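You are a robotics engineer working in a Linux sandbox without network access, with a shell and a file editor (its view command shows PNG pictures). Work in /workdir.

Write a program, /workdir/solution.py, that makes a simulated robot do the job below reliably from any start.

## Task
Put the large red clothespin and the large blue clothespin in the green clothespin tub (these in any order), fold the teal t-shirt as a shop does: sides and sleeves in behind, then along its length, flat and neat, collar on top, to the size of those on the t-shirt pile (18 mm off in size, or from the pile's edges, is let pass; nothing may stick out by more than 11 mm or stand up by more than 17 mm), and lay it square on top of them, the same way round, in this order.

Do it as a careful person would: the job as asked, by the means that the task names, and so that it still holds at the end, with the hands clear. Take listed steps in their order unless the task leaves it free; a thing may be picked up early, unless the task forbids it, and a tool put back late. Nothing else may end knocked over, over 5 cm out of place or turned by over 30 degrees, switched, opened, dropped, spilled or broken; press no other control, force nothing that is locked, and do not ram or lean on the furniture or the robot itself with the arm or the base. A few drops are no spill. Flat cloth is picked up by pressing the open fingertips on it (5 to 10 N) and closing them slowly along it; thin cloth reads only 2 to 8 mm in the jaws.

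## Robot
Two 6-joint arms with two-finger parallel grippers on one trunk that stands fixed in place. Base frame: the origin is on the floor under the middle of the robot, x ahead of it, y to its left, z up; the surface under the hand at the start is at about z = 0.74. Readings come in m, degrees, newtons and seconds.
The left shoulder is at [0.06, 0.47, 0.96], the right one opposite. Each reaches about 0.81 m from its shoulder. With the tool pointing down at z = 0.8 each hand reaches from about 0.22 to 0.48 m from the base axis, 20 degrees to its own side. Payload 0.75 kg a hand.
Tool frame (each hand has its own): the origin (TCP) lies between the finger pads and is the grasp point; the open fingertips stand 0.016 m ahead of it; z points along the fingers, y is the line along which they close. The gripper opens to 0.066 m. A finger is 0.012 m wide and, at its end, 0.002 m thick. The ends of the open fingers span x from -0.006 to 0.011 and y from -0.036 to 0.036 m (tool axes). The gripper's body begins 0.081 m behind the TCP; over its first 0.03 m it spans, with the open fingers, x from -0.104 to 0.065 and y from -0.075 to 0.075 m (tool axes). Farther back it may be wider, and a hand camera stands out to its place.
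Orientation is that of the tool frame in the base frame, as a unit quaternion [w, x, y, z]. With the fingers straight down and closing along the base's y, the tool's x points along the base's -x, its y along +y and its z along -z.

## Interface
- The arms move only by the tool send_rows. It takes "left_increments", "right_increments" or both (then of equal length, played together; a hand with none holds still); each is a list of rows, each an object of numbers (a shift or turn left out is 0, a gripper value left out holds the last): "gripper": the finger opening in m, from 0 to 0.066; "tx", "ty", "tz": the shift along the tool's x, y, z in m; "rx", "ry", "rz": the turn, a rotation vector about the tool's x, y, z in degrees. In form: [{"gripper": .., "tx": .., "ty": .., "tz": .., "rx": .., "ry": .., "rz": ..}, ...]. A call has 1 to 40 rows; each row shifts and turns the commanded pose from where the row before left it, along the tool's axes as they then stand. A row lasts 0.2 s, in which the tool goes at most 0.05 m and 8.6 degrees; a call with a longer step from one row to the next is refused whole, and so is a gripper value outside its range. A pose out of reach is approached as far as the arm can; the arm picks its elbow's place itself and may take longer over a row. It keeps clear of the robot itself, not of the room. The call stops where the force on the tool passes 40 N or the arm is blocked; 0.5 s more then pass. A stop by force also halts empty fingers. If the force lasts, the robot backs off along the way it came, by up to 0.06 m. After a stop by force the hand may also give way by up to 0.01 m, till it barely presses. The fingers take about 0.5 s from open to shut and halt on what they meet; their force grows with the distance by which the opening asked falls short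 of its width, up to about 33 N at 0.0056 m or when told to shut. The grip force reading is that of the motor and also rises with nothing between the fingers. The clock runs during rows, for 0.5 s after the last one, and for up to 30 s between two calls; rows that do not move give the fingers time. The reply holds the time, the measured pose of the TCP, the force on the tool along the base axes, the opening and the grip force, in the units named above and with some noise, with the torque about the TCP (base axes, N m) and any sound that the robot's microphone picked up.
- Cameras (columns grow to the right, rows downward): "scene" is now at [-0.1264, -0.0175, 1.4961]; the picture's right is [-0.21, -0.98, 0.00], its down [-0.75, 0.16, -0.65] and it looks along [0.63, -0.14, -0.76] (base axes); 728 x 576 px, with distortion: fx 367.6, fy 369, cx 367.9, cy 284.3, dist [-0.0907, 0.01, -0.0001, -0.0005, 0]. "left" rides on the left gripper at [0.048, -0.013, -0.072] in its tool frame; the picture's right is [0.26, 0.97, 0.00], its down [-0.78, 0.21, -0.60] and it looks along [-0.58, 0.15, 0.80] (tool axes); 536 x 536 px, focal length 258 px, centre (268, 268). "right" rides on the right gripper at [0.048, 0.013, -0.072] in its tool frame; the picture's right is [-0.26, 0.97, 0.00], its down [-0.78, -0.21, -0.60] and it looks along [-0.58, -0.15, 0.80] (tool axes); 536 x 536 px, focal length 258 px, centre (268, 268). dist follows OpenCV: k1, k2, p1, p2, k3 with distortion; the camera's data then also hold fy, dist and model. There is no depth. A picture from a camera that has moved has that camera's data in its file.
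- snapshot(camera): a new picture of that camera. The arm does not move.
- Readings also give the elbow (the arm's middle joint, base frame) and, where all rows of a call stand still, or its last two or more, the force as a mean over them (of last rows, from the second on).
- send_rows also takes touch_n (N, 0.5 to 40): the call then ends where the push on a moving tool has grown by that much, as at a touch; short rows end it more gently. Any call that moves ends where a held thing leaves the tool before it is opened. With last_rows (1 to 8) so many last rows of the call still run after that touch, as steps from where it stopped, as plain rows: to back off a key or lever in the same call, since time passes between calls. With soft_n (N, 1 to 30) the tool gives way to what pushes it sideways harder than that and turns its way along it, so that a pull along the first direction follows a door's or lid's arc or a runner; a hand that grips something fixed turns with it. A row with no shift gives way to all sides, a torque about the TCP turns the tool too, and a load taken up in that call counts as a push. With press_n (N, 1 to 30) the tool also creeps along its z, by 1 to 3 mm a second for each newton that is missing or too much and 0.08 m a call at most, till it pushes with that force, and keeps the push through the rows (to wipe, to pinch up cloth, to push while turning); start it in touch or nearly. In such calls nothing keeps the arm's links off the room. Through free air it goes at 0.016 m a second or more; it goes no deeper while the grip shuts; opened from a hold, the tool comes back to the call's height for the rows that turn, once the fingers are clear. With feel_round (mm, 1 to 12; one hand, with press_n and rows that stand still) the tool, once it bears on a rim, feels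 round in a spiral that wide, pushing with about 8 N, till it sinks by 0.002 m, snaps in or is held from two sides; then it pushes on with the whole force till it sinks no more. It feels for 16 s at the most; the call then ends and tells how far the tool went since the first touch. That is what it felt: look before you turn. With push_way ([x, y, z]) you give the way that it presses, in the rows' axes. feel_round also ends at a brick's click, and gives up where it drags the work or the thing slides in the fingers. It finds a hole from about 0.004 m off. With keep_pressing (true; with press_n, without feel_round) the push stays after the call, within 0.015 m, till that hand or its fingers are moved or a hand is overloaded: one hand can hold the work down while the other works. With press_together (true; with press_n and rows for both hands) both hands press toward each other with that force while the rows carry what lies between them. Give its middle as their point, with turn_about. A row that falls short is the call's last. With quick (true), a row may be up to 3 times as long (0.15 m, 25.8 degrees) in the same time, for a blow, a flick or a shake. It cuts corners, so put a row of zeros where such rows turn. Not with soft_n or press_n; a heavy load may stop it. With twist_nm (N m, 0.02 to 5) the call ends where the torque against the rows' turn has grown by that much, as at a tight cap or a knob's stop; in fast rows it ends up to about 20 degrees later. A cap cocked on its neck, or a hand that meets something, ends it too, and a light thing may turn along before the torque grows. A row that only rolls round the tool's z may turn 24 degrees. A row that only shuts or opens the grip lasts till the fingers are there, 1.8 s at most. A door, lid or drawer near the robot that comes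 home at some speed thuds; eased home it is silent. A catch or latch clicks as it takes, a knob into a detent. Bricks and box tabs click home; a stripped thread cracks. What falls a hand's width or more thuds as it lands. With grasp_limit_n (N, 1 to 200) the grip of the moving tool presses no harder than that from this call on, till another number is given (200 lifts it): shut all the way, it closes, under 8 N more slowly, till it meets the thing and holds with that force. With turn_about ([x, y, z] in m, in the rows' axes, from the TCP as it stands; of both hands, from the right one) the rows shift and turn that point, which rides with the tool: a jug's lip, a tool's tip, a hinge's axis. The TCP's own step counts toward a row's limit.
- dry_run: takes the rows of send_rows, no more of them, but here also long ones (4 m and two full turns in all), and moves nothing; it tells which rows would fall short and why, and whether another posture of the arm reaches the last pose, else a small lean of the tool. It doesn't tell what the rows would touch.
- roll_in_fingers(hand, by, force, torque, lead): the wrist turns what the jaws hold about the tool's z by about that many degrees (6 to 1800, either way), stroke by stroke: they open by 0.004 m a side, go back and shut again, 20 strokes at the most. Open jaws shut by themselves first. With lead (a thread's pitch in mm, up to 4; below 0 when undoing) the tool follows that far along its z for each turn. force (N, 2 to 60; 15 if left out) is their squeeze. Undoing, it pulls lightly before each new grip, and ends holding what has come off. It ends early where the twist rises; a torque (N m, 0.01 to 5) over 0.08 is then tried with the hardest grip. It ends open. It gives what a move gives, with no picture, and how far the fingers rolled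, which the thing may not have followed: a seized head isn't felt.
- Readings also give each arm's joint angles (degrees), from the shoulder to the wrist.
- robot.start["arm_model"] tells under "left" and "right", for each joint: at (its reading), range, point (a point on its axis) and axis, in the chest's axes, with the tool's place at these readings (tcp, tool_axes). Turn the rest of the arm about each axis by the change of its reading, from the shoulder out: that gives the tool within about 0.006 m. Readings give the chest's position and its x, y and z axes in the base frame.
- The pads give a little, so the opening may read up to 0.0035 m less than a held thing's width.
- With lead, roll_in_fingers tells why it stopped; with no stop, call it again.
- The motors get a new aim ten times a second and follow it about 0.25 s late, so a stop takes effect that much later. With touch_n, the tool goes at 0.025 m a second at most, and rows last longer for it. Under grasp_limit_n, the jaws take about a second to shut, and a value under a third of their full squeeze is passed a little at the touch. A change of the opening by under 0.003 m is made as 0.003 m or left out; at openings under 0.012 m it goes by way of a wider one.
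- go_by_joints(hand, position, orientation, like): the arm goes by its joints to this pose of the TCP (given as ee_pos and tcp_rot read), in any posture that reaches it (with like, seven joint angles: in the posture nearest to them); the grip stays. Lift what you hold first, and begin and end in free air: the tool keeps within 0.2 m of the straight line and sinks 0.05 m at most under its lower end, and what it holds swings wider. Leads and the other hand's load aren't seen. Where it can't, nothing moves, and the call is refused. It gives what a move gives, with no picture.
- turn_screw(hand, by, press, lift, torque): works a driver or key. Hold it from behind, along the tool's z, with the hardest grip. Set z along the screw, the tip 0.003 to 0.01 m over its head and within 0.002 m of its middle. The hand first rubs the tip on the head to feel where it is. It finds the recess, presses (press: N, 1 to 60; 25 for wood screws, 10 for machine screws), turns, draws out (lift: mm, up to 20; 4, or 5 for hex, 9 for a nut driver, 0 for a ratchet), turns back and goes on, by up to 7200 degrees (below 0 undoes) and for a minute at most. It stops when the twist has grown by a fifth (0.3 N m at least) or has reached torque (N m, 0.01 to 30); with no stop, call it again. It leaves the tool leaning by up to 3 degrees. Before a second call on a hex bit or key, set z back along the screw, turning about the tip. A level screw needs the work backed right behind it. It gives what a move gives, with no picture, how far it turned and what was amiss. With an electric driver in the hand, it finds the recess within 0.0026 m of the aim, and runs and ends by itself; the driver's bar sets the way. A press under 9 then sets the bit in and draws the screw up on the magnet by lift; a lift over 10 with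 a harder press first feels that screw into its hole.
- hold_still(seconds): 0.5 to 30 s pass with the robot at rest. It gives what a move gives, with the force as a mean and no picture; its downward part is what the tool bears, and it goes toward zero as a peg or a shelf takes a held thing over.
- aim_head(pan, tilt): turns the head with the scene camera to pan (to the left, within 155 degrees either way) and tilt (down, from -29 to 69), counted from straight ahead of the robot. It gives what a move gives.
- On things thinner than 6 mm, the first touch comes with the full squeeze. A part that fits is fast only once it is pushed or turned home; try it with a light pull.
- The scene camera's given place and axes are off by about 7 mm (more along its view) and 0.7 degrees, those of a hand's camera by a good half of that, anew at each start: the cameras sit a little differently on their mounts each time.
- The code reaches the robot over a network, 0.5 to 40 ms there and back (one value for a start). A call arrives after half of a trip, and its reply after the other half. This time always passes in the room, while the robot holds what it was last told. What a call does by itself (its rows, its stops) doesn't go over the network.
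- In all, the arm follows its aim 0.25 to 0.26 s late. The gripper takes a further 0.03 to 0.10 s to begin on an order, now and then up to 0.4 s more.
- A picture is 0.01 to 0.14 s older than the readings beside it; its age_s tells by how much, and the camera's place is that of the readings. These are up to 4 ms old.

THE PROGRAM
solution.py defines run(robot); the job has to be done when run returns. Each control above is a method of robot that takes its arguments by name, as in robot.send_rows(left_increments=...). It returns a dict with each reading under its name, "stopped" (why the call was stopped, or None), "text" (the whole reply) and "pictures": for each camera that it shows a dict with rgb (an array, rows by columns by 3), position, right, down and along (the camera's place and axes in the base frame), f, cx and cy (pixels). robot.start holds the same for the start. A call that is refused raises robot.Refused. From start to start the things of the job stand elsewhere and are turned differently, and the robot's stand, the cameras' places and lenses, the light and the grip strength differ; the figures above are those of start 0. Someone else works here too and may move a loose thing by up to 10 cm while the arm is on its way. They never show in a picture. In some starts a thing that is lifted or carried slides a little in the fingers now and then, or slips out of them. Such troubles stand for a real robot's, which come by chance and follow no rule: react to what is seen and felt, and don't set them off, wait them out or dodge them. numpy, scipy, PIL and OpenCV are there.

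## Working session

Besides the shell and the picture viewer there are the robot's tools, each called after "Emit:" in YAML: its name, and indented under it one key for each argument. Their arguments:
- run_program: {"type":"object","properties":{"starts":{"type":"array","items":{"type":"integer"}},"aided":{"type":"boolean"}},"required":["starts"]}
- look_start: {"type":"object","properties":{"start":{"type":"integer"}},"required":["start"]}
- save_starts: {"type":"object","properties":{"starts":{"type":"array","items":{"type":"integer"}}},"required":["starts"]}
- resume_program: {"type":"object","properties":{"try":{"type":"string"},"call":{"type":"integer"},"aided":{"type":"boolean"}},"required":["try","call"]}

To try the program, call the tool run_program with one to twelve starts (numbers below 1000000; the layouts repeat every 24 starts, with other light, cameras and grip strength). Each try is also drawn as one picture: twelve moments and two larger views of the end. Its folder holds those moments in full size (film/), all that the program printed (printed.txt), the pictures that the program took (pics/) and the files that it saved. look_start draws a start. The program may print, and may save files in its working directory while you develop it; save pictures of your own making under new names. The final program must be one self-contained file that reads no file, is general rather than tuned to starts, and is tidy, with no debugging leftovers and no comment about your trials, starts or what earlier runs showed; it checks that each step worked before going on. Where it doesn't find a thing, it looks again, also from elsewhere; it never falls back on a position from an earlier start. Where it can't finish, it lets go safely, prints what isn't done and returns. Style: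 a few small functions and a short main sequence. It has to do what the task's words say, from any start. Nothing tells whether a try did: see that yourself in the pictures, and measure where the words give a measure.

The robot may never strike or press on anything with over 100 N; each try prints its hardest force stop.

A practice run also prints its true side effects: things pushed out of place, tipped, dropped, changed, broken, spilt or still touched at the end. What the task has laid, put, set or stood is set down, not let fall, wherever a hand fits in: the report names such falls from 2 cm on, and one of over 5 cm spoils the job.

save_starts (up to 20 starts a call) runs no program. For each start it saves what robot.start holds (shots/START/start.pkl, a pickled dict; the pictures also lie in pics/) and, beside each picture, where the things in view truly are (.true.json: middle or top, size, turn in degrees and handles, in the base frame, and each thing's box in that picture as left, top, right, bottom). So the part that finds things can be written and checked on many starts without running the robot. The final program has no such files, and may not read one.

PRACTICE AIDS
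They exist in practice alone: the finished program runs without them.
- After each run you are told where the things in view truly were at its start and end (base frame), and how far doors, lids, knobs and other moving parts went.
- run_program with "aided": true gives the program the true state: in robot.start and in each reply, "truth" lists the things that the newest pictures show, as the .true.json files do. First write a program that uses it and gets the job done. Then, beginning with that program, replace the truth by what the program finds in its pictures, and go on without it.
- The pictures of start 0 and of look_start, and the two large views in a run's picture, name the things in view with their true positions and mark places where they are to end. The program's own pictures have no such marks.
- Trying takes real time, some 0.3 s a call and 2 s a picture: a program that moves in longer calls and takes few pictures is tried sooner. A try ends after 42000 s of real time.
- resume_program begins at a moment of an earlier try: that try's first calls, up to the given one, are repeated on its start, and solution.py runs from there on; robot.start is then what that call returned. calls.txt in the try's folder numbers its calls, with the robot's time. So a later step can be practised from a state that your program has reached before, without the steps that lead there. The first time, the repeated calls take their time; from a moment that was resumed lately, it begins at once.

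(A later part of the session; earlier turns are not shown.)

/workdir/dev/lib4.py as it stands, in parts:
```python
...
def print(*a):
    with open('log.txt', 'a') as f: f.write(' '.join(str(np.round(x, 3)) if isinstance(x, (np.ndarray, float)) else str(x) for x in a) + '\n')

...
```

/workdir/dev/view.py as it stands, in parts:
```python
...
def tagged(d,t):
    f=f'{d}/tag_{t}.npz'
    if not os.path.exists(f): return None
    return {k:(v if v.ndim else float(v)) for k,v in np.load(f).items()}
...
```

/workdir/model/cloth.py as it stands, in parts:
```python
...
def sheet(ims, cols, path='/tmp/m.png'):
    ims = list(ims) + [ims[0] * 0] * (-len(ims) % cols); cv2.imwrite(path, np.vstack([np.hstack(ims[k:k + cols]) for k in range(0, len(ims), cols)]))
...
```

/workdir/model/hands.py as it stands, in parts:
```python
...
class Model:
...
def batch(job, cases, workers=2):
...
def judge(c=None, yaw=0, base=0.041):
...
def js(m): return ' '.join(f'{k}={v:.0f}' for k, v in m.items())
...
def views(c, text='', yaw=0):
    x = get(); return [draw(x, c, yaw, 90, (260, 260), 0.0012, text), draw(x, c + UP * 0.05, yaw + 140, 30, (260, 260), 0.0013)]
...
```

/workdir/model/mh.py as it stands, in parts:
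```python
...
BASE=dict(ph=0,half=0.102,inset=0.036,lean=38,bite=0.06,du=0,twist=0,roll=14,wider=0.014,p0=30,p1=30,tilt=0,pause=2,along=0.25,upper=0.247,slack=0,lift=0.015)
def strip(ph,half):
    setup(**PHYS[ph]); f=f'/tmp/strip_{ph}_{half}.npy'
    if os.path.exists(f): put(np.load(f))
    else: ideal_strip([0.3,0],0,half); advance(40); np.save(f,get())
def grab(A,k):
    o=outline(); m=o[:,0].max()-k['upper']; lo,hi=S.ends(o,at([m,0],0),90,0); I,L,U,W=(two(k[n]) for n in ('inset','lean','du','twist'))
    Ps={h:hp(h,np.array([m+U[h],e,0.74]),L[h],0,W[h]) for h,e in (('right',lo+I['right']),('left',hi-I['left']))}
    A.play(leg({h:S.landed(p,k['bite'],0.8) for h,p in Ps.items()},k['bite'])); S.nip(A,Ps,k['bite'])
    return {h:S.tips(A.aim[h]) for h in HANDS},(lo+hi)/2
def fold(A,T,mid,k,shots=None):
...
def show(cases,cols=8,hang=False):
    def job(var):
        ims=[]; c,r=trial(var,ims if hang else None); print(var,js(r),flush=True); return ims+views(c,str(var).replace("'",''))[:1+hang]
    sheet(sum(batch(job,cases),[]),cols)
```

```bash
cd /workdir; cat model/mh.py; sed -n 1,200p model/cloth.py; cat model/hands.py
```

```text
"""M-hang in a plain frame: strip along +x, hem at x = 0.3, middle line y = 0."""
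from hands import *
S.strain=lambda *a:-1
def hp(h,p,out,pitch=0,twist=0):
    R=Rot.from_euler('xyz',[-SIDE[h]*out,-pitch,twist],degrees=True)*rot(pose_at(p,-90*SIDE[h]))
    q=S.pose_from(h,p-R.apply(S.FINGERTIPS),R); q[3]=S.near_angle(q[3],-90*SIDE[h],360); return q
two=lambda v: dict(zip(HANDS,v if isinstance(v,(tuple,list)) else (v,v)))
BASE=dict(ph=0,half=0.102,inset=0.036,lean=38,bite=0.06,du=0,twist=0,roll=14,wider=0.014,p0=30,p1=30,tilt=0,pause=2,along=0.25,upper=0.247,slack=0,lift=0.015)
def strip(ph,half):
    setup(**PHYS[ph]); f=f'/tmp/strip_{ph}_{half}.npy'
    if os.path.exists(f): put(np.load(f))
    else: ideal_strip([0.3,0],0,half); advance(40); np.save(f,get())
def grab(A,k):
    o=outline(); m=o[:,0].max()-k['upper']; lo,hi=S.ends(o,at([m,0],0),90,0); I,L,U,W=(two(k[n]) for n in ('inset','lean','du','twist'))
    Ps={h:hp(h,np.array([m+U[h],e,0.74]),L[h],0,W[h]) for h,e in (('right',lo+I['right']),('left',hi-I['left']))}
    A.play(leg({h:S.landed(p,k['bite'],0.8) for h,p in Ps.items()},k['bite'])); S.nip(A,Ps,k['bite'])
    return {h:S.tips(A.aim[h]) for h in HANDS},(lo+hi)/2
def fold(A,T,mid,k,shots=None):
    L,R=two(k['lean']),two(k['roll']); x=(T['left'][0]+T['right'][0])/2
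    def hold(xx,z,part=1,pitch=0,step=0.03): return leg({h:hp(h,np.array([xx,T[h][1]+SIDE[h]*k['wider']*part/2,0.74+z+SIDE[h]*k['tilt']/2*part]),L[h]+R[h]*part,pitch) for h in HANDS},step=step)
    A.play(hold(x,0.08,0.5,step=0.02),hold(x,0.3,1,k['p0']),leg(HANDS,rows=k['pause']))
    if shots is not None: shots+=[draw(get(),np.array([x,0,0.18]),az,el,(260,260),0.0013,'',A.marks()) for az,el in ((0,40),(90,10))]
    c=np.array([x+0.122-k['along'],mid,0]); pile(c,0); s=k['along']-0.255
    over=lambda al,hh,f,step=0.022: hold(c[0]+al+s*(1-f)-0.122,0.041+hh,1,k['p0']+(k['p1']-k['p0'])*f,step)
    A.play(over(0.255,0.24,0),over(0.235,0.205-k['slack'],0.1),over(0.17,0.15-k['slack'],0.4),over(0.1,0.085-k['slack'],0.8),over(0.045,0.04,1),over(0.022,k['lift'],1,0.015))
    A.play(leg(HANDS,0.024,rows=3),leg(HANDS,rows=2)); return c
def trial(var,shots=None):
    k={**BASE,**var}; strip(k['ph'],k['half']); A=Model(); T,mid=grab(A,k); c=fold(A,T,mid,k,shots); return c,judge(c)
def show(cases,cols=8,hang=False):
    def job(var):
        ims=[]; c,r=trial(var,ims if hang else None); print(var,js(r),flush=True); return ims+views(c,str(var).replace("'",''))[:1+hang]
    sheet(sum(batch(job,cases),[]),cols)
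"""Single-sheet cloth model (table top at z = 0) for trying out folds."""
import sys, cv2; sys.path[:0] = ['/workdir/model', '/workdir']
from jit import *
from scipy.spatial import cKDTree
import os
E = float(os.environ.get('EDGE', 0.0101))
HALF = [(0, 0.172), (0.272, 0.172), (0.275, 0.186), (0.272, 0.21), (0.355, 0.257), (0.42, 0.175), (0.48, 0.055), (0.467, 0.025)]
POLY = np.array(HALF + [(0.464, 0)] + [(u, -v) for u, v in HALF[::-1]], np.float32)
def mesh():
    nu, nv = int(0.5 / E) + 1, int(0.27 / E) + 1
    G = np.stack(np.meshgrid(np.arange(nu) * E, np.arange(-nv, nv + 1) * E, indexing='ij'), -1); ids = np.arange(G[..., 0].size).reshape(G.shape[:2]); G = G.reshape(-1, 2)
    T = []
    for i in range(nu - 1):
        for j in range(2 * nv):
            a, b, c, d = ids[i, j], ids[i + 1, j], ids[i + 1, j + 1], ids[i, j + 1]
            T += [(a, b, c), (a, c, d)] if (i + j + nv) % 2 else [(a, b, d), (b, c, d)]
    T = np.array([t for t in T if cv2.pointPolygonTest(POLY, tuple(map(float, G[list(t)].mean(0))), True) > 0.08 * E])
    used, T = np.unique(T, return_inverse=True); T = T.reshape(-1, 3); G = G[used]; G0 = G.copy()
    ed = {}
    for t in T:
        for k in range(3): ed.setdefault(tuple(sorted((t[k], t[(k + 1) % 3]))), []).append(t[(k + 2) % 3])
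    rim = np.concatenate([np.linspace(a, b, 400) for a, b in zip(POLY, np.roll(POLY, -1, 0))])
    for v in {v for e, o in ed.items() if len(o) == 1 for v in e}:
        d = rim[np.linalg.norm(rim - G[v], axis=1).argmin()] - G[v]; n = np.linalg.norm(d); G[v] += d * min(1, 0.35 * E / (n + 1e-9))
    return G, G0, T, ed
def tube(G, G0, T, ed):
    rim = np.array(sorted({v for e, o in ed.items() if len(o) == 1 for v in e})); p = np.c_[G[:, 0], abs(G[:, 1])]
    seams = np.concatenate([np.linspace(HALF[k], HALF[k + 1], 300) for k in (0, 1, 2, 4, 5)])
    d = cKDTree(seams).query(p)[0]; sewn = np.zeros(len(G), bool); sewn[rim[d[rim] < 0.5 * E]] = True
    twin = np.arange(len(G)); twin[~sewn] = len(G) + np.arange((~sewn).sum()); back = T[~sewn[T].all(1)]
    ply = np.r_[(~sewn) * 1.0, -np.ones((~sewn).sum())]; dist = cKDTree(G[sewn]).query(G)[0]
    TB = twin[back][:, ::-1]; ed = {}
    for n, TT in enumerate((T, TB)):
        e1 = {}
        for t in TT:
            for k in range(3): e1.setdefault(tuple(sorted((t[k], t[(k + 1) % 3]))), []).append(t[(k + 2) % 3])
        for e, o in e1.items(): ed.setdefault(e, o)
    return np.r_[G, G[~sewn]], np.r_[G0, G0[~sewn]], np.r_[T, TB], ed, ply, ply * np.r_[dist, dist[~sewn]]
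TWO = int(os.environ.get('PLIES', 2)) == 2
if TWO: UV, UV0, TRI, EDGES, PLY, DEPTH = tube(*mesh())
else: UV, UV0, TRI, EDGES = mesh(); PLY = DEPTH = np.zeros(len(UV))
N, M = len(UV), len(TRI); DT = float(os.environ.get('DT', 0.001)); FN = 400
X, P, D, ANCH = Arr((N + FN, 4)), Arr((N + FN, 4)), Arr((N + FN, 4)), Arr((N, 4))
ED = Arr((len(EDGES), 8), np.int32); BE = Arr((len(EDGES), 12), np.int32); TR = Arr((M + 1, 8), np.int32); ROW = Arr((N + FN, 4), np.int32)
START = Arr(64 ** 3 + 200 * 64, np.int32); CAND = Arr((600000, 4), np.int32); SLIP = Arr(((N + FN) * 32, 4)); REST = Arr((N + FN, 4)); TRC = Arr((M + 1, 4))
AT = Arr((400, 20), np.int32); CNT = Arr(8, np.int32); PAR = Arr(16); BOX = Arr((8, 4)); CT = Arr((M, 4), np.int32)
H, MUC, MUT, DAMP, MUP, MUF, FRONT, RF, TOL = (4 * k for k in range(9))
def closest(p, a, b, c):
    e1, e2, w = b - a, c - a, p - a
    d11, d12, d22, w1, w2 = e1.dot(e1), e1.dot(e2), e2.dot(e2), w.dot(e1), w.dot(e2)
    inv = 1 / (d11 * d22 - d12 * d12 + 1e-14)
    s, t = (d22 * w1 - d12 * w2) * inv, (d11 * w2 - d12 * w1) * inv
    out = s.min(t).min(1 - s - t)
    s.set(s.max(0)); t.set(t.max(0)); k = 1 / (s + t).max(1); s.set(s * k); t.set(t * k)
    return s, t, w - e1 * s - e2 * t, out
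@kernel
def find():
    n = I(0)
    with For(I(0), CNT.i(None, 16), 16) as i:
        p, r = X.v(i), REST.v(i)
        for dx in (-1, 0, 1):
            for dy in (-1, 0, 1):
                row = ROW.i(i); d = 4 * (dx * 4096 + dy * 64); j, end = START.i(row, d - 4), START.i(row, d + 8); del row
                with For(j, end, 16):
                    q = TRC.v(j) - p
                    with If(q.dot(q) < (0.75 * E + 0.005) ** 2):
                        t = CT.i(j); q = TR.v(t, 16) - r
                        with If(q.dot(q) > (1.3 * E) ** 2):
                            s, u, dv, out = closest(p, X.v(TR.i(t)), X.v(TR.i(t, 4)), X.v(TR.i(t, 8)))
                            lim = PAR.f(None, H) + 0.003
                            with If(dv.dot(dv) < lim * lim):
                                CAND.put(n, i); CAND.put(n, t, 4); CAND.put(n, i * 32 + TR.i(t, 12), 8); n += 16
                            del s, u, dv, out, lim
                        del t
                del j, end
    CNT.put(None, n, 8)
def contacts(lo, hi, own):
    with For(lo, hi, 16) as k:
        i, t = CAND.i(k), CAND.i(k, 4); a, b, c = TR.i(t), TR.i(t, 4), TR.i(t, 8); del t
        s, u, dv, out = closest(X.v(i), X.v(a), X.v(b), X.v(c)); d2 = dv.dot(dv) + 1e-12; h = PAR.f(None, H if own else RF)
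        with If(d2 < h * h):
          with If(out > PAR.f(None, TOL)):
            d = d2.sqrt(); n = dv / d; depth = (h - d).min(0.0004); r = 1 - s - u; w = 1 / (r * r + s * s + u * u + own)
            rel = lambda A: A.v(i) - A.v(a) * r - A.v(b) * s - A.v(c) * u
            m = CAND.i(k, 8); true = SLIP.v(m) + rel(D); trial = true + (dv - rel(P)); trial = trial - n * trial.dot(n)
            f = trial * (depth * PAR.f(None, MUC if own else MUF) * (trial.dot(trial) + 1e-18).rsqrt()).min(1)
            true = true - trial + f; SLIP.put(m, true - n * true.dot(n)); del m
            g = (f - n * depth) * w
            if own: X.put(i, X.v(i) - g)
            X.add(a, g * r); X.add(b, g * s); X.add(c, g * u)
def floor(p, i, n, depth, mu):
    t = p - P.v(i); t = t - n * t.dot(n)
    p.set(p + n * depth - t * (depth * PAR.f(None, mu) * (t.dot(t) + 1e-18).rsqrt()).min(1))
@kernel
def steps():
    with For(I(0), 5, 1):
        with For(I(0), N * 16, 16) as i:
            x = X.v(i); d = x - P.v(i); D.put(i, d); P.put(i, x); X.put(i, x + d * PAR.f(None, DAMP) + (0, 0, -9.81 * DT * DT, 0))
        with For(I(N * 16), CNT.i(None, 16), 16) as i:
            x = X.v(i); P.put(i, x); X.put(i, x + D.v(i))
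        with For(I(0), CNT.i(None, 4), 48) as k:
            ids = [BE.i(k, 4 * j) for j in range(4)]; ws = [BE.f(k, 16 + 4 * j) for j in range(4)]; xs = [X.v(j) for j in ids]
            c = ((xs[1] - xs[0]) * ws[1] + (xs[2] - xs[0]) * ws[2] + (xs[3] - xs[0]) * ws[3])
            c = c / (BE.f(k, 32) + BE.f(k, 36) * (1 - (c.dot(c) * BE.f(k, 40)).min(0.85)))
            for j, w, x in zip(ids, ws, xs): X.put(j, x - c * w)
            del ids, ws, xs, j, w, x, c
        for it in range(2):
            with For(I(0), CNT.i(None, 12), 80) as k:
                goal = AT.v(k, 32); goal = goal + AT.v(k, 48) * 0.5; AT.put(k, goal, 32)
                ids = [AT.i(k, 4 * j) for j in range(3)]; ws = [AT.f(k, 16 + 4 * j) for j in range(3)]
                c = (goal - X.v(ids[0]) * ws[0] - X.v(ids[1]) * ws[1] - X.v(ids[2]) * ws[2]) * AT.v(k, 64)
                for j, w in zip(ids, ws): X.add(j, c * w)
                del ids, ws, j, w, c, goal
            with For(I(0), len(EDGES) * 32, 32) as k:
                a, b = ED.i(k), ED.i(k, 4); p, q = X.v(a), X.v(b); d = q - p
                c = 1 - ED.f(k, 8) / (d.dot(d) + 1e-14).sqrt(); d = d * (c * ED.f(k, 12)).max(c * ED.f(k, 16))
                X.put(a, p + d); X.put(b, q - d); del a, b, p, q, d, c
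        contacts(I(0), CNT.i(None, 20), 1); contacts(CNT.i(None, 20), CNT.i(None, 8), 0)
        with For(I(0), N * 16, 16) as i:
            p = X.v(i); r = PAR.f(None, H) * 0.5; depth = r - p.lane(2)
            with If(depth > 0):
                e = PAR.f(None, FRONT) - p.lane(0)
                with If(e < 0): floor(p, i, K((0, 0, 1., 0)), depth, MUT)
                with If(e > 0):
                    q = e * (-1., 0, 0, 0) + (p.lane(2) + 0.006).max(0) * (0, 0, 1., 0); l = q.dot(q).sqrt()
                    with If(l < r + 0.006): floor(p, i, q / l, r + 0.006 - l, MUT)
            q = p - BOX.v(); u, v = BOX.v(None, 16), BOX.v(None, 32); o = q.dot(u) * (1., 0, 0, 0) + q.dot(v) * (0, 1., 0, 0) + q * (0, 0, 1., 0)
            o = o - o.min(BOX.v(None, 48)).max(-BOX.v(None, 48)); l = (o.dot(o) + 1e-14).sqrt(); depth = r + 0.008 - l
            with If(depth > 0): floor(p, i, (u * o.lane(0) + v * o.lane(1) + o * (0, 0, 1., 0)) / l, depth.min(0.001), MUP)
            X.put(i, p)
def colour(items):
    """Orders constraints so that neighbours in the list share no vertex."""
    seen, out = {}, []
    for it in items:
        c = 0
        while any((v, c) in seen for v in it): c += 1
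        seen.update({(v, c): 1 for v in it}); out.append(c)
    return np.argsort(out, kind='stable')
def setup(length=0.017, shear=0.3, squeeze=0.05, h=0.0042, muc=0.6, mut=0.5, mup=0.7, drag=2.0, front=-9, muf=0.8):
    es = list(EDGES); es = np.array(es)[colour(es)]; f = ED.a.view(np.float32); ED.a[:, :2] = es * 16
    f[:, 2] = np.linalg.norm(UV[es[:, 0]] - UV[es[:, 1]], axis=1); diag = np.linalg.norm(UV0[es[:, 0]] - UV0[es[:, 1]], axis=1) > 1.2 * E
    f[:, 3] = np.where(diag, shear, 1) * 0.5; f[:, 4] = np.where(diag, min(shear, squeeze), squeeze) * 0.5
    qs = [(*e, *o) for e, o in EDGES.items() if len(o) == 2]; qs = np.array(qs)[colour(qs)]; x = UV[qs]
    cross = lambda a, b: abs(a[:, 0] * b[:, 1] - a[:, 1] * b[:, 0]); cot = lambda a, b: (a * b).sum(1) / cross(a, b)
    e0, e1, e2, e3, e4 = x[:, 1] - x[:, 0], x[:, 2] - x[:, 0], x[:, 3] - x[:, 0], x[:, 2] - x[:, 1], x[:, 3] - x[:, 1]
    c1, c2, c3, c4 = cot(e0, e1), cot(e0, e2), cot(-e0, e3), cot(-e0, e4); Kk = np.c_[c3 + c4, c1 + c2, -c1 - c3, -c2 - c4]
    k = 9.81 * length ** 3 / E ** 2 * 2 / (cross(e0, e1) + cross(e0, e2)) * DT * DT
    f = BE.a.view(np.float32); n = len(qs); BE.a[:n, :4] = qs * 16; f[:n, 4:8] = Kk; f[:n, 8] = (Kk ** 2).sum(1); f[:n, 9] = 1 / k; f[:n, 10] = 0.8 / 4 / (e0 ** 2).sum(1); CNT.a[1] = n * 48
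    TR.a[:M, :3] = TRI * 16; TR.a[:M, 3] = (np.arange(M) * 2654435761 >> 11) % 32 * 16; TR.a.view(np.float32)[:M, 4:6] = UV[TRI].mean(1)
    REST.a[:N, :2] = UV; REST.a[:N, 2] = DEPTH * 0.9; TR.a.view(np.float32)[:M, 6] = DEPTH[TRI].mean(1) * 0.9; REST.a[N:] = 9
    PAR.a[:9] = h, muc, mut, 1 - drag * DT, mup, muf, front, h / 2 + 0.002, -0.25; CNT.a[3] = 0; CNT.a[4] = N * 16; pile(None)
def pile(c, yaw=0):
    a = np.radians(yaw); BOX.a[:] = 0; BOX.a[0, :2] = (9, 9) if c is None else c[:2]
    BOX.a[1, :2] = np.cos(a), np.sin(a); BOX.a[2, :2] = -np.sin(a), np.cos(a); BOX.a[3, :3] = 0.114, 0.0995, 0.033
def put(x):
    X.a[:N, :3] = x; P.a[:] = X.a; D.a[:] = 0; SLIP.a[:] = 0
def get(): return X.a[:N, :3].astype(float)
CELL = 0.75 * E + 0.005; TF = TRI.T.copy()
def cells(p):
    c = (p[:, :3] * np.float32(1 / CELL) + np.float32(641)).astype(np.int32) & 63
    return (c[:, 0].clip(0, 63) + 1) * 4096 + c[:, 1] * 64 + c[:, 2]
def advance(n=1):
    for _ in range(n):
        x = X.a; c = (x.take(TF[0], 0) + x.take(TF[1], 0) + x.take(TF[2], 0)) * np.float32(1 / 3); nv = CNT.a[4] // 16
        lo = x[:N, :3].min(0) - 2.01 * CELL
        def ids(p): q = ((p[:, :3] - lo) * np.float32(1 / CELL)).astype(np.int32).clip(1, 60); return q[:, 0] * 4096 + q[:, 1] * 64 + q[:, 2]
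        t, r = ids(c), ids(x[:nv]); order = t.argsort(); t = t[order]; TRC.a[:M] = c[order]; CT.a[:, 0] = order * 32; ROW.a[:nv, 0] = r * 4
        top = max(t[-1], r.max()) + 4200; START.a[:top] = np.repeat(np.arange(M + 1, dtype=np.int32) * 16, np.diff(t, prepend=-1, append=top - 1))
        find(); n = CNT.a[2] // 16; CNT.a[5] = np.searchsorted(CAND.a[:n, 0], N * 16) * 16
        steps(); steps()
def bary(p, radius=0.001):
    """All layers under a point (seen from above): vertex ids, weights, top first."""
    x = get(); a, b, c = (x[TRI[:, k]] for k in range(3)); e1, e2, w = b - a, c - a, p[:2] - a[:, :2]
    det = e1[:, 0] * e2[:, 1] - e1[:, 1] * e2[:, 0] + 1e-15; s = (w[:, 0] * e2[:, 1] - w[:, 1] * e2[:, 0]) / det; t = (e1[:, 0] * w[:, 1] - e1[:, 1] * w[:, 0]) / det
    hit = np.flatnonzero((s >= 0) & (t >= 0) & (s + t <= 1)); out = [(TRI[k], np.array([1 - s[k] - t[k], s[k], t[k]])) for k in hit]
    return sorted(out, key=lambda o: -(o[1] @ x[o[0]])[2])
PART = np.select([abs(UV[TRI].mean(1)[:, 1]) > 0.175, abs(UV[TRI].mean(1)[:, 1]) > 0.1, UV[TRI].mean(1)[:, 0] > 0.445], [2, 1, 3], 0)
TINT = np.array([[[160, 160, 60], [90, 190, 90], [60, 200, 230], [200, 120, 200]], [[200, 110, 70], [70, 70, 200], [40, 130, 240], [160, 60, 160]]], float)
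def draw(x, centre, az=0, el=90, size=(300, 300), res=0.0012, text='', marks=(), box=True):
    """Seen from direction az (where the viewer looks to) and elevation el."""
    a, e = np.radians([az, el]); fw = np.array([np.cos(a) * np.cos(e), np.sin(a) * np.cos(e), -np.sin(e)]); rt = np.array([np.sin(a), -np.cos(a), 0]); dn = np.cross(fw, rt)
    px = lambda p: ((np.stack([(p - centre) @ rt, (p - centre) @ dn], -1) / res + np.array(size) / 2) * 16).astype(np.int32)
    im = np.full((size[1], size[0], 3), 240, np.uint8); t = x[TRI]; n = np.cross(t[:, 1] - t[:, 0], t[:, 2] - t[:, 0]); n /= np.linalg.norm(n, axis=1)[:, None] + 1e-12
    vn = np.zeros_like(x); [np.add.at(vn, TRI[:, k], n) for k in range(3)]; sn = vn[TRI].sum(1); sn /= np.linalg.norm(sn, axis=1)[:, None] + 1e-12
    back = n @ fw > 0; rear = back ^ (PLY[TRI].sum(1) < 0); light = -fw * 0.75 - dn * 0.45 - rt * 0.48; col = TINT[rear * 1, PART] * (0.3 + 0.8 * (np.where(back, -1, 1) * (sn @ light)).clip(0))[:, None]; q = px(t)
    for k in np.argsort(-t.mean(1) @ fw): cv2.fillConvexPoly(im, q[k], col[k].tolist(), 8, 4)
    if box and BOX.a[0, 0] < 8:
        cv2.polylines(im, [px(np.array([BOX.a[0, :3] + BOX.a[1, :3] * 0.122 * i + BOX.a[2, :3] * 0.1075 * j + [0, 0, 0.041] for i, j in ((1, 1), (1, -1), (-1, -1), (-1, 1))]))], True, (0, 0, 0), 1, 16, 4)
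    for m in marks: cv2.line(im, tuple(map(int, px(m[0]))), tuple(map(int, px(m[1]))), (0, 0, 0), 2, 16, 4)
    for k, line in enumerate(text.split('\n')): cv2.putText(im, line, (3, 12 + 13 * k), 0, 0.38, (0, 0, 0), 1, 16)
    return im
def sheet(ims, cols, path='/tmp/m.png'):
    ims = list(ims) + [ims[0] * 0] * (-len(ims) % cols); cv2.imwrite(path, np.vstack([np.hstack(ims[k:k + cols]) for k in range(0, len(ims), cols)]))
if __name__ == '__main__':
    import time; ims = []
    for L in (0.016, 0.02, 0.025, 0.03):
        setup(L); r = 0.006; v = abs(UV[:, 1]) - 0.09; ph = (v / r).clip(0, np.pi); sg = np.sign(UV[:, 1])
        x = np.c_[UV[:, 0], sg * (np.minimum(abs(UV[:, 1]), 0.09) + r * np.sin(ph) - (v - np.pi * r).clip(0)), 0.003 + r * (1 + np.cos(ph)) + 0.006 * (UV[:, 1] > 0) * (ph > 3) * (v > 0.07)]
        put(x); t0 = time.time(); advance(150); x = get(); print(N, time.time() - t0, CNT.a[2] // 16, x[:, 2].max(), x[UV[:, 0] < 0.2, 2].max(), np.ptp(x[:, 1]), abs(D.a[:N]).max())
        ims += [draw(x, [0.24, 0, 0], 90, el, (500, 250)) for el in (90, -90)] + [draw(x, [0.24, 0, 0], 0, 8, (500, 250), 0.0005)]
"""Ideal hands on the cloth model, driven by the program's own legs."""
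from cloth import *
import cloth as C, types
S = types.ModuleType('S'); exec(''.join(open(f'/workdir/src/{f}.py').read() for f in ('a_geometry', 'b_sight', 'c_arms', 'd_shirt')), S.__dict__)
unit, at, UP, leg, pose_at, rot, HANDS, SIDE, Rot = S.unit, S.at, S.UP, S.leg, S.pose_at, S.rot, S.HANDS, S.SIDE, S.Rot
Z0 = UP * 0.74
def outline(*a, **k):
    x = get(); im = np.zeros(S.GRID.shape[:2], np.uint8); q = ((x[:, :2] - S.GRID[0, 0, :2])[:, ::-1] / S.CELL * 16).astype(np.int32)
    for t in q[TRI]: cv2.fillConvexPoly(im, t, 1, 8, 4)
    line = max(cv2.findContours(im, cv2.RETR_EXTERNAL, cv2.CHAIN_APPROX_NONE)[0], key=cv2.contourArea)
    return S.GRID[line[:, 0, 1], line[:, 0, 0]]
S.cloth = outline; S.offset = lambda *a: np.zeros(3)
class Model:
    def __init__(s, slip=0.15, deep=0.012, floor=0.0):
        s.aim = {h: pose_at([0.33, 0.5 * SIDE[h], 1.0], 0) for h in HANDS}; s.now = dict(s.aim); s.open = dict.fromkeys(HANDS, 0.066)
        s.grip = dict.fromkeys(HANDS); s.slip, s.deep, s.t, s.film, s.every, s.floor = slip, deep, 0, [], None, floor
    def pose(s, h): return s.aim[h]
    def width(s, h): return 0.007 if s.grip[h] else s.open[h]
    def holds(s, h): return bool(s.grip[h])
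    def look(s, *a): return {}
    def learn(s, *a): pass
    def frame(s, h):
        p = s.now[h]; R = rot(p).as_matrix(); o = p[:3] - Z0
        low = min((o + R @ [x, 0, 0.016])[2] for x in (-0.006, 0.011))
        return o + UP * max(0, s.floor + 0.004 - low), R, low
    def marks(s):
        return [(o + R @ [0.002, 0, 0.016], o + R @ [0.002, 0, -0.05]) for o, R, _ in map(s.frame, HANDS)]
    def tick(s, widths):
        x = get(); rows = []; h0 = PAR.a[0]
        for h in HANDS:
            o, R, low = s.frame(h); g = s.grip[h]; w = s.open[h]; s.open[h] = w2 = w + np.clip(widths[h] - w, -0.0008, 0.0015)
            if g is None and w2 < w - 1e-5 and low < s.floor + 0.006:
                xs = (-0.005, 0.003, 0.010); zs = [(R @ [k, 0, 0])[2] for k in xs]; pts = []
                for k, z in zip(xs, zs):
                    if z < min(zs) + 0.0045:
                        for side in (-1, 1):
                            layers = bary(o + R @ [k, side * w * (1 - s.slip) / 2, 0.016])
                            pts += [[ids, ws, k, side, len(layers) - n - 0.5, (ws @ x[ids])[2]] for n, (ids, ws) in enumerate(layers)]
                g = s.grip[h] = dict(pts=pts, w=w, fixed=None, n=0) if pts else None
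            if g and w2 > 0.008 and w2 > w: g = s.grip[h] = None
            if not g: continue
            g['n'] += 1
            if g['fixed'] is None:
                part = 1 - w2 / g['w']; goals = []
                for ids, ws, k, side, layer, z in g['pts']:
                    p = o + R @ [k, side * ((1 - part) * g['w'] * (1 - s.slip) / 2 + part * layer * h0 * 0.9), 0.016]
                    p[2] = max(s.floor + layer * h0 * (1 - part) + part * h0 * 0.6, z - g['n'] * 0.001); goals.append((ids, ws, p))
                if part < 0.35:
                    q = (x - o) @ R; c = np.mean([p for *_, p in goals], 0); near = np.hypot(*(x - c)[:, :2].T) < 0.3 * w2; X.a[:N, 2][near] += 0.0004; P.a[:N, 2][near] += 0.0004
                if w2 < 1e-4:
                    q = (x - o) @ R; inside = (abs(q[:, 0] - 0.0025) < 0.0085 + 0.12 * (0.016 - q[:, 2])) & (q[:, 2] < 0.017) & (q[:, 2] > 0.016 - s.deep) & (abs(q[:, 1]) < 0.012)
                    g['fixed'] = [(ids, ws, (p - o) @ R) for ids, ws, p in goals] + [(np.array([i, i, i]), np.array([1.0, 0, 0]), q[i]) for i in np.flatnonzero(inside)]
                rows += goals
            else: rows += [(ids, ws, o + R @ q) for ids, ws, q in g['fixed']]
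            if g['fixed'] is None or g.get('last') is None: g['last'] = None
        f = AT.a.view(np.float32); n = len(rows)
        if n:
            ids, ws, goal = (np.array(c) for c in zip(*rows)); key = ids.tobytes()
            start = f[:n, 8:11].copy() if key == getattr(s, 'key', None) else (ws[..., None] * x[ids]).sum(1); s.key = key
            AT.a[:n, :3] = ids * 16; f[:n, 4:7] = ws; f[:n, 8:11] = start; f[:n, 12:15] = (goal - start) * DT / 0.01; f[:n, 16:19] = (1 / (ws ** 2).sum(1))[:, None]
        else: s.key = None
        CNT.a[3] = n * 80; advance(round(0.001 / DT)); s.t += 0.01
        if s.every and round(s.t * 100) % round(s.every * 100) == 0: s.shot(f'{s.t:.1f}')
    def shot(s, name=''): s.film.append((name, get(), s.marks()))
    def play(s, *legs):
        widths = dict(s.open)
        for poses, opening, step, count in list(legs) + [leg([], rows=2)]:
            goals = {h: s.aim[h] if poses.get(h) is None else poses[h] for h in HANDS}; w0 = dict(widths)
            count = max(count, *(S.rows_needed(s.aim[h], goals[h], step) for h in HANDS))
            if opening == 0: count += 1
            w1 = {h: opening if h in poses and opening is not None else w0[h] for h in HANDS}
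            if not any(s.grip.values()) and abs(D.a[:N]).max() < 0.004 * DT and all(w1[h] >= w0[h] or goals[h][2] > 0.775 + s.floor for h in HANDS):
                s.aim.update(goals); s.now = dict(goals); s.open = dict(w1); widths = w1; continue
            for k in np.linspace(0, 1, count * 20 + 1)[1:]:
                for h in HANDS:
                    s.now[h] = s.now[h] + (s.aim[h] + (goals[h] - s.aim[h]) * k - s.now[h]) * 0.1; widths[h] = w0[h] + (w1[h] - w0[h]) * k
                s.tick(widths)
            s.aim.update(goals)
def flat(origin, angle, face=1):
    put(np.array([*origin[:2], PAR.a[0] * (0.53 + 0.53 * TWO)]) + UV[:, :1] * unit(angle) + UV[:, 1:] * unit(angle + 90) * face + PLY[:, None] * UP * face * PAR.a[0] * 0.53)
def ideal_strip(origin, angle, half=0.095, face=1):
    h = PAR.a[0]; r = 0.0075 if TWO else 0.006; k = half - r - TWO * h / 2; v = abs(UV[:, 1]) - k; ph = (v / r).clip(0, np.pi); sg = np.sign(UV[:, 1]); rr = r + PLY * h * 0.53
    y = sg * (np.minimum(abs(UV[:, 1]), k) + rr * np.sin(ph) - (v - np.pi * r).clip(0)); z = r + rr * np.cos(ph) + (h * 2.2 if TWO else 0.0055) * (UV[:, 1] > 0) * ((v - 0.03) / 0.02).clip(0, 1)
    put(at(origin, h * 0.6 * (1 + TWO)) + UV[:, :1] * unit(angle) + y[:, None] * unit(angle + 90) * face + (z if face > 0 else 2 * r - z)[:, None] * UP); advance(60)
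CORNERS = [np.linalg.norm(UV - p, axis=1).argmin() for p in ((0, 0.172), (0, -0.172), (0.355, 0.257), (0.355, -0.257), (0.464, 0))]
def measure(c, yaw, base=0.041):
    x = get(); u, v = (x - c) @ unit(yaw), (x - c) @ unit(yaw + 90); z = x[:, 2] - base + PAR.a[0] / 2
    ws = [np.ptp(v[(u > a) & (u < b)]) + 0.004 if ((u > a) & (u < b)).any() else 0 for a, b in ((-0.2, -0.07), (-0.04, 0.03), (0.06, 0.2))]
    cell = np.round(np.c_[u, v] / 0.015).astype(int) @ [100, 1]; top = np.array([z[cell == k].max() for k in np.unique(cell)])
    return dict(u0=u.min() - 0.002, u1=u.max() + 0.002, v0=v.min() - 0.002, v1=v.max() + 0.002, w0=ws[0], w1=ws[1], w2=ws[2], top=z.max(), med=np.median(top))
def mm(m): return ' '.join(f'{k}={v * 1000:.0f}' for k, v in m.items())
def site(near=0.285, left=0.55): return types.SimpleNamespace(near=near, left=left, y=0.0)
def batch(job, cases, workers=2):
    import multiprocessing as mp, pickle
    pipes = []
    for k in range(workers):
        r, w = os.pipe()
        if os.fork() == 0:
            out = []
            for i in range(k, len(cases), workers):
                try: out.append((i, job(cases[i])))
                except Exception as e:
                    import traceback; traceback.print_exc(); out.append((i, None))
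            with os.fdopen(w, 'wb') as f: pickle.dump(out, f)
        os.close(w); pipes.append(r)
    out = {}
    for r in pipes:
        with os.fdopen(r, 'rb') as f: out.update(pickle.load(f))
    return [out[i] for i in range(len(cases))]
def judge(c=None, yaw=0, base=0.041):
    x = get(); c = x.mean(0) if c is None else c; u, v = (x - c) @ unit(yaw), (x - c) @ unit(yaw + 90); z = x[:, 2] - base + PAR.a[0] / 2
    im = np.zeros((400, 400), np.uint8); q = ((np.c_[v, u] * 1000 + 200) * 16).astype(np.int32)
    for t in q[TRI]: cv2.fillConvexPoly(im, t, 1, 8, 4)
    im = cv2.dilate(im, np.ones((3, 3))); r, k = np.nonzero(im); rows, cols = np.unique(r), np.unique(k)
    rows, cols = rows[12:-25], cols[12:-12]
    L, R = 399 - im[rows, ::-1].argmax(1), im[rows].argmax(1); F, Nn = 399 - im[::-1][:, cols].argmax(0), im[:, cols].argmax(0)
    med = np.median; cell = np.round(np.c_[u, v] / 0.015).astype(int) @ [100, 1]; top = np.array([z[cell == j].max() for j in np.unique(cell)])
    return dict(W=med(L) - med(R), Wx=np.ptp(k), L=med(F) - med(Nn), Lx=np.ptp(r), sL=k.max() - med(L), sR=med(R) - k.min(), sN=med(Nn) - r.min(), sF=r.max() - med(F),
                cu=(r.max() + r.min()) / 2 - 200, cv=(k.max() + k.min()) / 2 - 200, top=z.max() * 1000, up=(z.max() - med(top)) * 1000)
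def js(m): return ' '.join(f'{k}={v:.0f}' for k, v in m.items())
PHYS = [dict(length=0.015, shear=0.3, squeeze=0.15, h=0.003), dict(length=0.018, shear=0.15, squeeze=0.15, h=0.003), dict(length=0.015, shear=1, squeeze=0.5, h=0.0026)]
def views(c, text='', yaw=0):
    x = get(); return [draw(x, c, yaw, 90, (260, 260), 0.0012, text), draw(x, c + UP * 0.05, yaw + 140, 30, (260, 260), 0.0013)]
import copy, pickle, itertools, time
def save(A): return [a.a.copy() for a in (X, P, D, SLIP, AT, CNT, BOX)], copy.deepcopy(A)
def load(st):
    for a, b in zip((X, P, D, SLIP, AT, CNT, BOX), st[0]): a.a[:] = b
    return copy.deepcopy(st[1])
```

```bash
cd /workdir/model; export OMP_NUM_THREADS=1 OPENBLAS_NUM_THREADS=1; sed -i "s/S.nip(A,Ps,k\['bite'\])/S.nip(A,Ps,k['bite'],0.0056)/" mh.py; cat > /tmp/r.py <<'E'
import sys; sys.path.insert(0,'/workdir/model')
from mh import *
t=time.time()
cases=[dict(ph=ph,half=half,inset=ins,upper=0.238,roll=22,lean=32,p0=36,p1=14) for ph in (0,2) for half in (0.085,0.095) for ins in (0.022,0.034,0.046,0.058)]
for ph in (0,2):
    for half in (0.085,0.095): strip(ph,half)
show(cases,cols=8,hang=False); print(time.time()-t)
E
python3 /tmp/r.py
```

```text
{'ph': 0, 'half': 0.085, 'inset': 0.034, 'upper': 0.238, 'roll': 22, 'lean': 32, 'p0': 36, 'p1': 14} W=179 Wx=185 L=239 Lx=244 sL=3 sR=3 sN=1 sF=4 cu=0 cv=0 top=39 up=9
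{'ph': 0, 'half': 0.085, 'inset': 0.022, 'upper': 0.238, 'roll': 22, 'lean': 32, 'p0': 36, 'p1': 14} W=182 Wx=197 L=238 Lx=247 sL=5 sR=10 sN=2 sF=7 cu=0 cv=-2 top=40 up=10
{'ph': 0, 'half': 0.085, 'inset': 0.058, 'upper': 0.238, 'roll': 22, 'lean': 32, 'p0': 36, 'p1': 14} W=175 Wx=181 L=234 Lx=240 sL=4 sR=2 sN=1 sF=5 cu=0 cv=2 top=42 up=10
{'ph': 0, 'half': 0.085, 'inset': 0.046, 'upper': 0.238, 'roll': 22, 'lean': 32, 'p0': 36, 'p1': 14} W=174 Wx=178 L=235 Lx=240 sL=2 sR=2 sN=2 sF=3 cu=0 cv=0 top=39 up=9
{'ph': 0, 'half': 0.095, 'inset': 0.022, 'upper': 0.238, 'roll': 22, 'lean': 32, 'p0': 36, 'p1': 14} W=230 Wx=258 L=237 Lx=244 sL=13 sR=14 sN=3 sF=4 cu=-3 cv=-2 top=37 up=13
{'ph': 0, 'half': 0.095, 'inset': 0.034, 'upper': 0.238, 'roll': 22, 'lean': 32, 'p0': 36, 'p1': 14} W=209 Wx=225 L=234 Lx=241 sL=8 sR=8 sN=2 sF=5 cu=-2 cv=-4 top=43 up=15
{'ph': 0, 'half': 0.095, 'inset': 0.046, 'upper': 0.238, 'roll': 22, 'lean': 32, 'p0': 36, 'p1': 14} W=208 Wx=224 L=236 Lx=240 sL=9 sR=8 sN=1 sF=3 cu=-3 cv=-1 top=38 up=11
{'ph': 0, 'half': 0.095, 'inset': 0.058, 'upper': 0.238, 'roll': 22, 'lean': 32, 'p0': 36, 'p1': 14} W=195 Wx=203 L=234 Lx=242 sL=3 sR=5 sN=2 sF=6 cu=1 cv=2 top=42 up=11
{'ph': 2, 'half': 0.085, 'inset': 0.022, 'upper': 0.238, 'roll': 22, 'lean': 32, 'p0': 36, 'p1': 14} W=181 Wx=183 L=237 Lx=241 sL=1 sR=1 sN=0 sF=4 cu=-6 cv=0 top=40 up=11
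{'ph': 2, 'half': 0.085, 'inset': 0.034, 'upper': 0.238, 'roll': 22, 'lean': 32, 'p0': 36, 'p1': 14} W=175 Wx=180 L=235 Lx=240 sL=3 sR=2 sN=1 sF=4 cu=-5 cv=0 top=43 up=10
{'ph': 2, 'half': 0.085, 'inset': 0.046, 'upper': 0.238, 'roll': 22, 'lean': 32, 'p0': 36, 'p1': 14} W=177 Wx=180 L=228 Lx=242 sL=2 sR=1 sN=3 sF=11 cu=-1 cv=-1 top=39 up=7
{'ph': 2, 'half': 0.085, 'inset': 0.058, 'upper': 0.238, 'roll': 22, 'lean': 32, 'p0': 36, 'p1': 14} W=173 Wx=182 L=234 Lx=246 sL=6 sR=3 sN=5 sF=7 cu=-4 cv=-1 top=41 up=10
{'ph': 2, 'half': 0.095, 'inset': 0.022, 'upper': 0.238, 'roll': 22, 'lean': 32, 'p0': 36, 'p1': 14} W=220 Wx=247 L=235 Lx=239 sL=16 sR=11 sN=1 sF=3 cu=-4 cv=2 top=39 up=14
{'ph': 2, 'half': 0.095, 'inset': 0.034, 'upper': 0.238, 'roll': 22, 'lean': 32, 'p0': 36, 'p1': 14} W=208 Wx=224 L=234 Lx=242 sL=6 sR=10 sN=5 sF=3 cu=-7 cv=-4 top=37 up=8
{'ph': 2, 'half': 0.095, 'inset': 0.046, 'upper': 0.238, 'roll': 22, 'lean': 32, 'p0': 36, 'p1': 14} W=198 Wx=218 L=236 Lx=242 sL=8 sR=13 sN=4 sF=2 cu=-6 cv=-3 top=51 up=23
{'ph': 2, 'half': 0.095, 'inset': 0.058, 'upper': 0.238, 'roll': 22, 'lean': 32, 'p0': 36, 'p1': 14} W=192 Wx=201 L=231 Lx=243 sL=5 sR=4 sN=3 sF=9 cu=-2 cv=0 top=46 up=15
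100.85852074623108
```

```bash
cd /workdir/model; export OMP_NUM_THREADS=1 OPENBLAS_NUM_THREADS=1; cat > /tmp/r.py <<'E'
import sys; sys.path.insert(0,'/workdir/model')
from mh import *
def section(u0,c,text):
    x=get(); im=np.full((200,300,3),255,np.uint8)
    for t in TRI:
        uu=UV[t,0]-u0
        pts=[x[t[i]]+(x[t[j]]-x[t[i]])*uu[i]/(uu[i]-uu[j]) for i,j in ((0,1),(1,2),(2,0)) if uu[i]*uu[j]<0]
        if len(pts)==2: yield pts
def secs(c,text):
    im=np.full((260,260,3),255,np.uint8)
    for u0,col in ((0.004,(0,0,255)),(0.12,(150,150,255)),(0.33,(255,180,120)),(0.41,(255,0,0))):
        for a,b in section(u0,c,''):
            f=lambda p:(int(130-(p[1]-c[1])/0.0012),int(130-(p[0]-c[0])/0.0012))
            cv2.line(im,f(a),f(b),col,1,16)
    cv2.putText(im,text,(3,12),0,0.4,(0,0,0),1,16); return im
def job(var):
    k={**BASE,**var}; strip(k['ph'],k['half']); A=Model(); T,mid=grab(A,k); ims=[]
    _draw=draw
    import mh
    n=[0]
    def d2(x,c,az,el,*a,**kw):
        n[0]+=1
        return secs(c,f"{k['half']} {k['inset']}") if n[0]==1 else _draw(x,c,0,0,*a,**kw)
    mh.draw=d2; c=fold(A,T,mid,k,ims); mh.draw=_draw
    print(var,js(judge(c)),flush=True); return ims+views(c)[:1]
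cases=[dict(ph=0,half=half,inset=ins,upper=0.238,roll=22,lean=32,p0=36,p1=14,pause=5) for half,ins in ((0.085,0.034),(0.09,0.034),(0.095,0.034),(0.09,0.046),(0.095,0.058),(0.1,0.058))]
for h in (0.09,0.1): strip(0,h)
sheet(sum(batch(job,cases),[]),6)
E
python3 /tmp/r.py
```

```text
{'ph': 0, 'half': 0.09, 'inset': 0.034, 'upper': 0.238, 'roll': 22, 'lean': 32, 'p0': 36, 'p1': 14, 'pause': 5} W=207 Wx=236 L=236 Lx=243 sL=16 sR=13 sN=1 sF=6 cu=-2 cv=-2 top=42 up=14
{'ph': 0, 'half': 0.085, 'inset': 0.034, 'upper': 0.238, 'roll': 22, 'lean': 32, 'p0': 36, 'p1': 14, 'pause': 5} W=179 Wx=185 L=239 Lx=244 sL=5 sR=1 sN=1 sF=4 cu=0 cv=4 top=39 up=9
{'ph': 0, 'half': 0.09, 'inset': 0.046, 'upper': 0.238, 'roll': 22, 'lean': 32, 'p0': 36, 'p1': 14, 'pause': 5} W=203 Wx=217 L=238 Lx=241 sL=9 sR=5 sN=1 sF=2 cu=-4 cv=0 top=41 up=12
{'ph': 0, 'half': 0.095, 'inset': 0.034, 'upper': 0.238, 'roll': 22, 'lean': 32, 'p0': 36, 'p1': 14, 'pause': 5} W=210 Wx=227 L=234 Lx=240 sL=7 sR=10 sN=2 sF=4 cu=-2 cv=-4 top=40 up=12
{'ph': 0, 'half': 0.1, 'inset': 0.058, 'upper': 0.238, 'roll': 22, 'lean': 32, 'p0': 36, 'p1': 14, 'pause': 5} W=202 Wx=206 L=229 Lx=243 sL=1 sR=3 sN=3 sF=11 cu=0 cv=0 top=44 up=14
{'ph': 0, 'half': 0.095, 'inset': 0.058, 'upper': 0.238, 'roll': 22, 'lean': 32, 'p0': 36, 'p1': 14, 'pause': 5} W=197 Wx=205 L=234 Lx=241 sL=3 sR=5 sN=1 sF=6 cu=0 cv=4 top=41 up=11
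```

View /tmp/m.png

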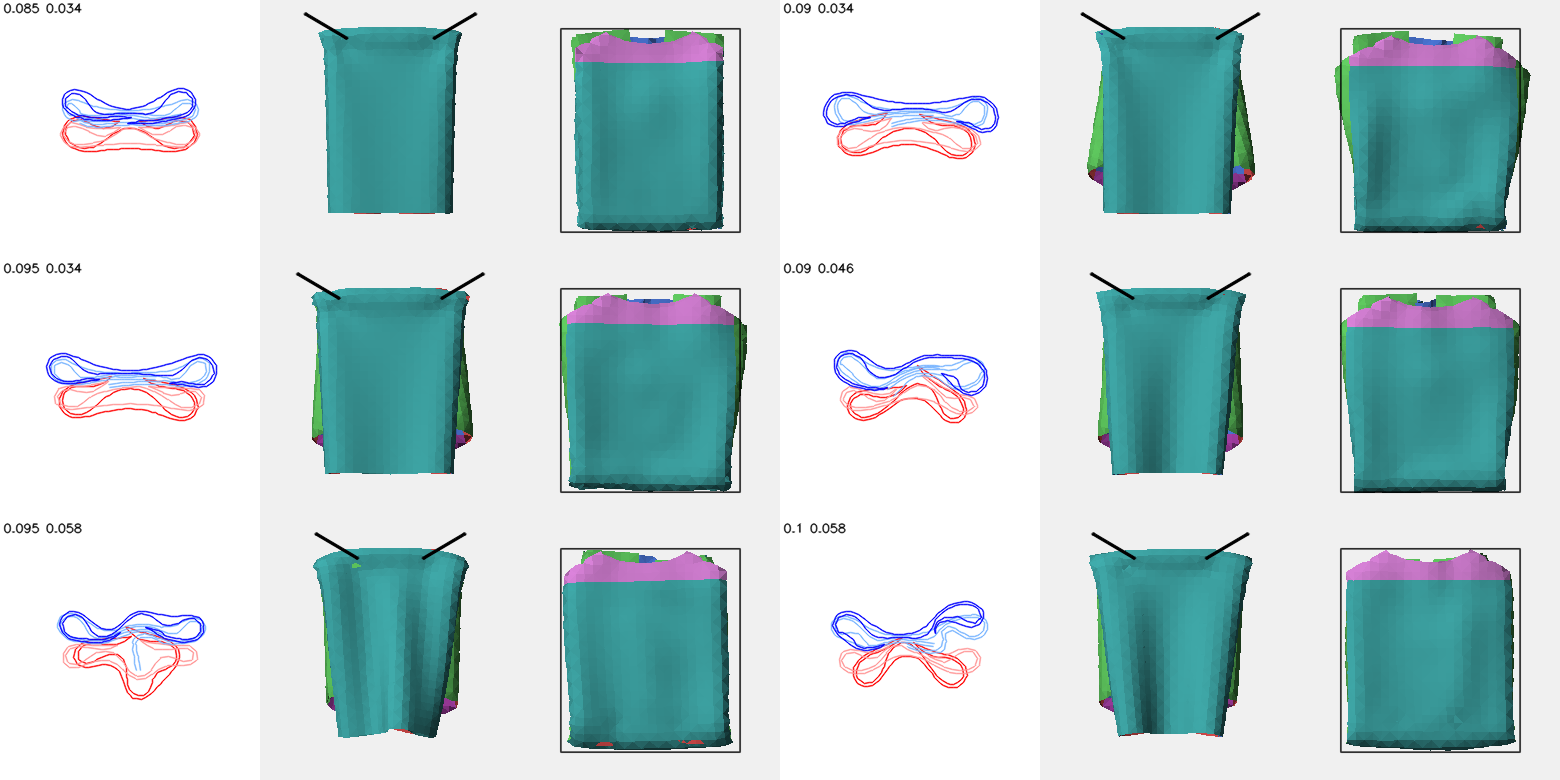

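```bash
cd /workdir; python3 - <<'E'
import sys; sys.path.insert(0,'/workdir/dev')
from view import *
a=tagged('runs/024_start7','m22_13')['rgb'][200:520,280:620]
b=tagged('runs/024_start16','m22_13')['rgb'][200:520,280:620]
im=np.hstack([cv2.resize(np.clip(255*(x/255.)**0.6,0,255).astype(np.uint8),None,fx=2.3,fy=2.3,interpolation=cv2.INTER_CUBIC) for x in (a,b)])
cv2.imwrite('/tmp/m.png',im[:,:,::-1])
E
ls runs/024_start7/film; grep -h '!!' runs/02[0-4]_start*/log.txt | sed -E 's/[0-9.-]+/N/g' | cut -c1-150 | sort | uniq -c | sort -rn | head -20
```

```text
00_0s.png
01_24s.png
02_48s.png
03_78s.png
04_129s.png
05_172s.png
06_214s.png
07_244s.png
08_275s.png
09_307s.png
10_345s.png
11_357s.png
     28    !! left hand out of reach, approached as far as the arm can: row N (row N: joint N at its end (N is at the shoulder); short by N m and N degrees)
     17    !! right hand out of reach, approached as far as the arm can: row N (row N: joint N at its end (N is at the shoulder); short by N m and N degrees)
     11    !! left hand out of reach, approached as far as the arm can: row N (row N: the arm would meet the robot's body; short by N m and N degrees)
      4    !! the right wrist leant on something, up to N N
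      4    !! right hand out of reach, approached as far as the arm can: row N (row N: the arm can't take that pose from this posture; short by N m and N degr
      4    !! left hand out of reach, approached as far as the arm can: row N (row N: the arm can't take that pose from this posture; short by N m and N degre
      3    !! right hand out of reach, approached as far as the arm can: row N (row N: the arm would meet the other arm; short by N m and N degrees) | the rig
      3    !! right hand out of reach, approached as far as the arm can: row N (row N: joint N, N, N at its end (N is at the shoulder); short by N m and N deg
      2    !! stopped in row N (left hand): the force on the tool passed its limit at N N (the readings are from after the stop); the commanded pose is now th
      2    !! left hand out of reach, approached as far as the arm can: row N (row N: joint N at its end (N is at the shoulder); short by N m and N degrees) |
      1    !! the right forearm leant on something, up to N N | stopped in row N (right hand): the force on the tool passed its limit at N N (the readings are
      1    !! right hand out of reach, approached as far as the arm can: row N (row N: joint N, N at its end (N is at the shoulder); short by N m and N degree
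      1    !! right hand out of reach, approached as far as the arm can: row N (row N: joint N at its end (N is at the shoulder); short by N m and N degrees) 
      1    !! left hand out of reach, approached as far as the arm can: row N (row N: joint N, N at its end (N is at the shoulder); short by N m and N degrees
```

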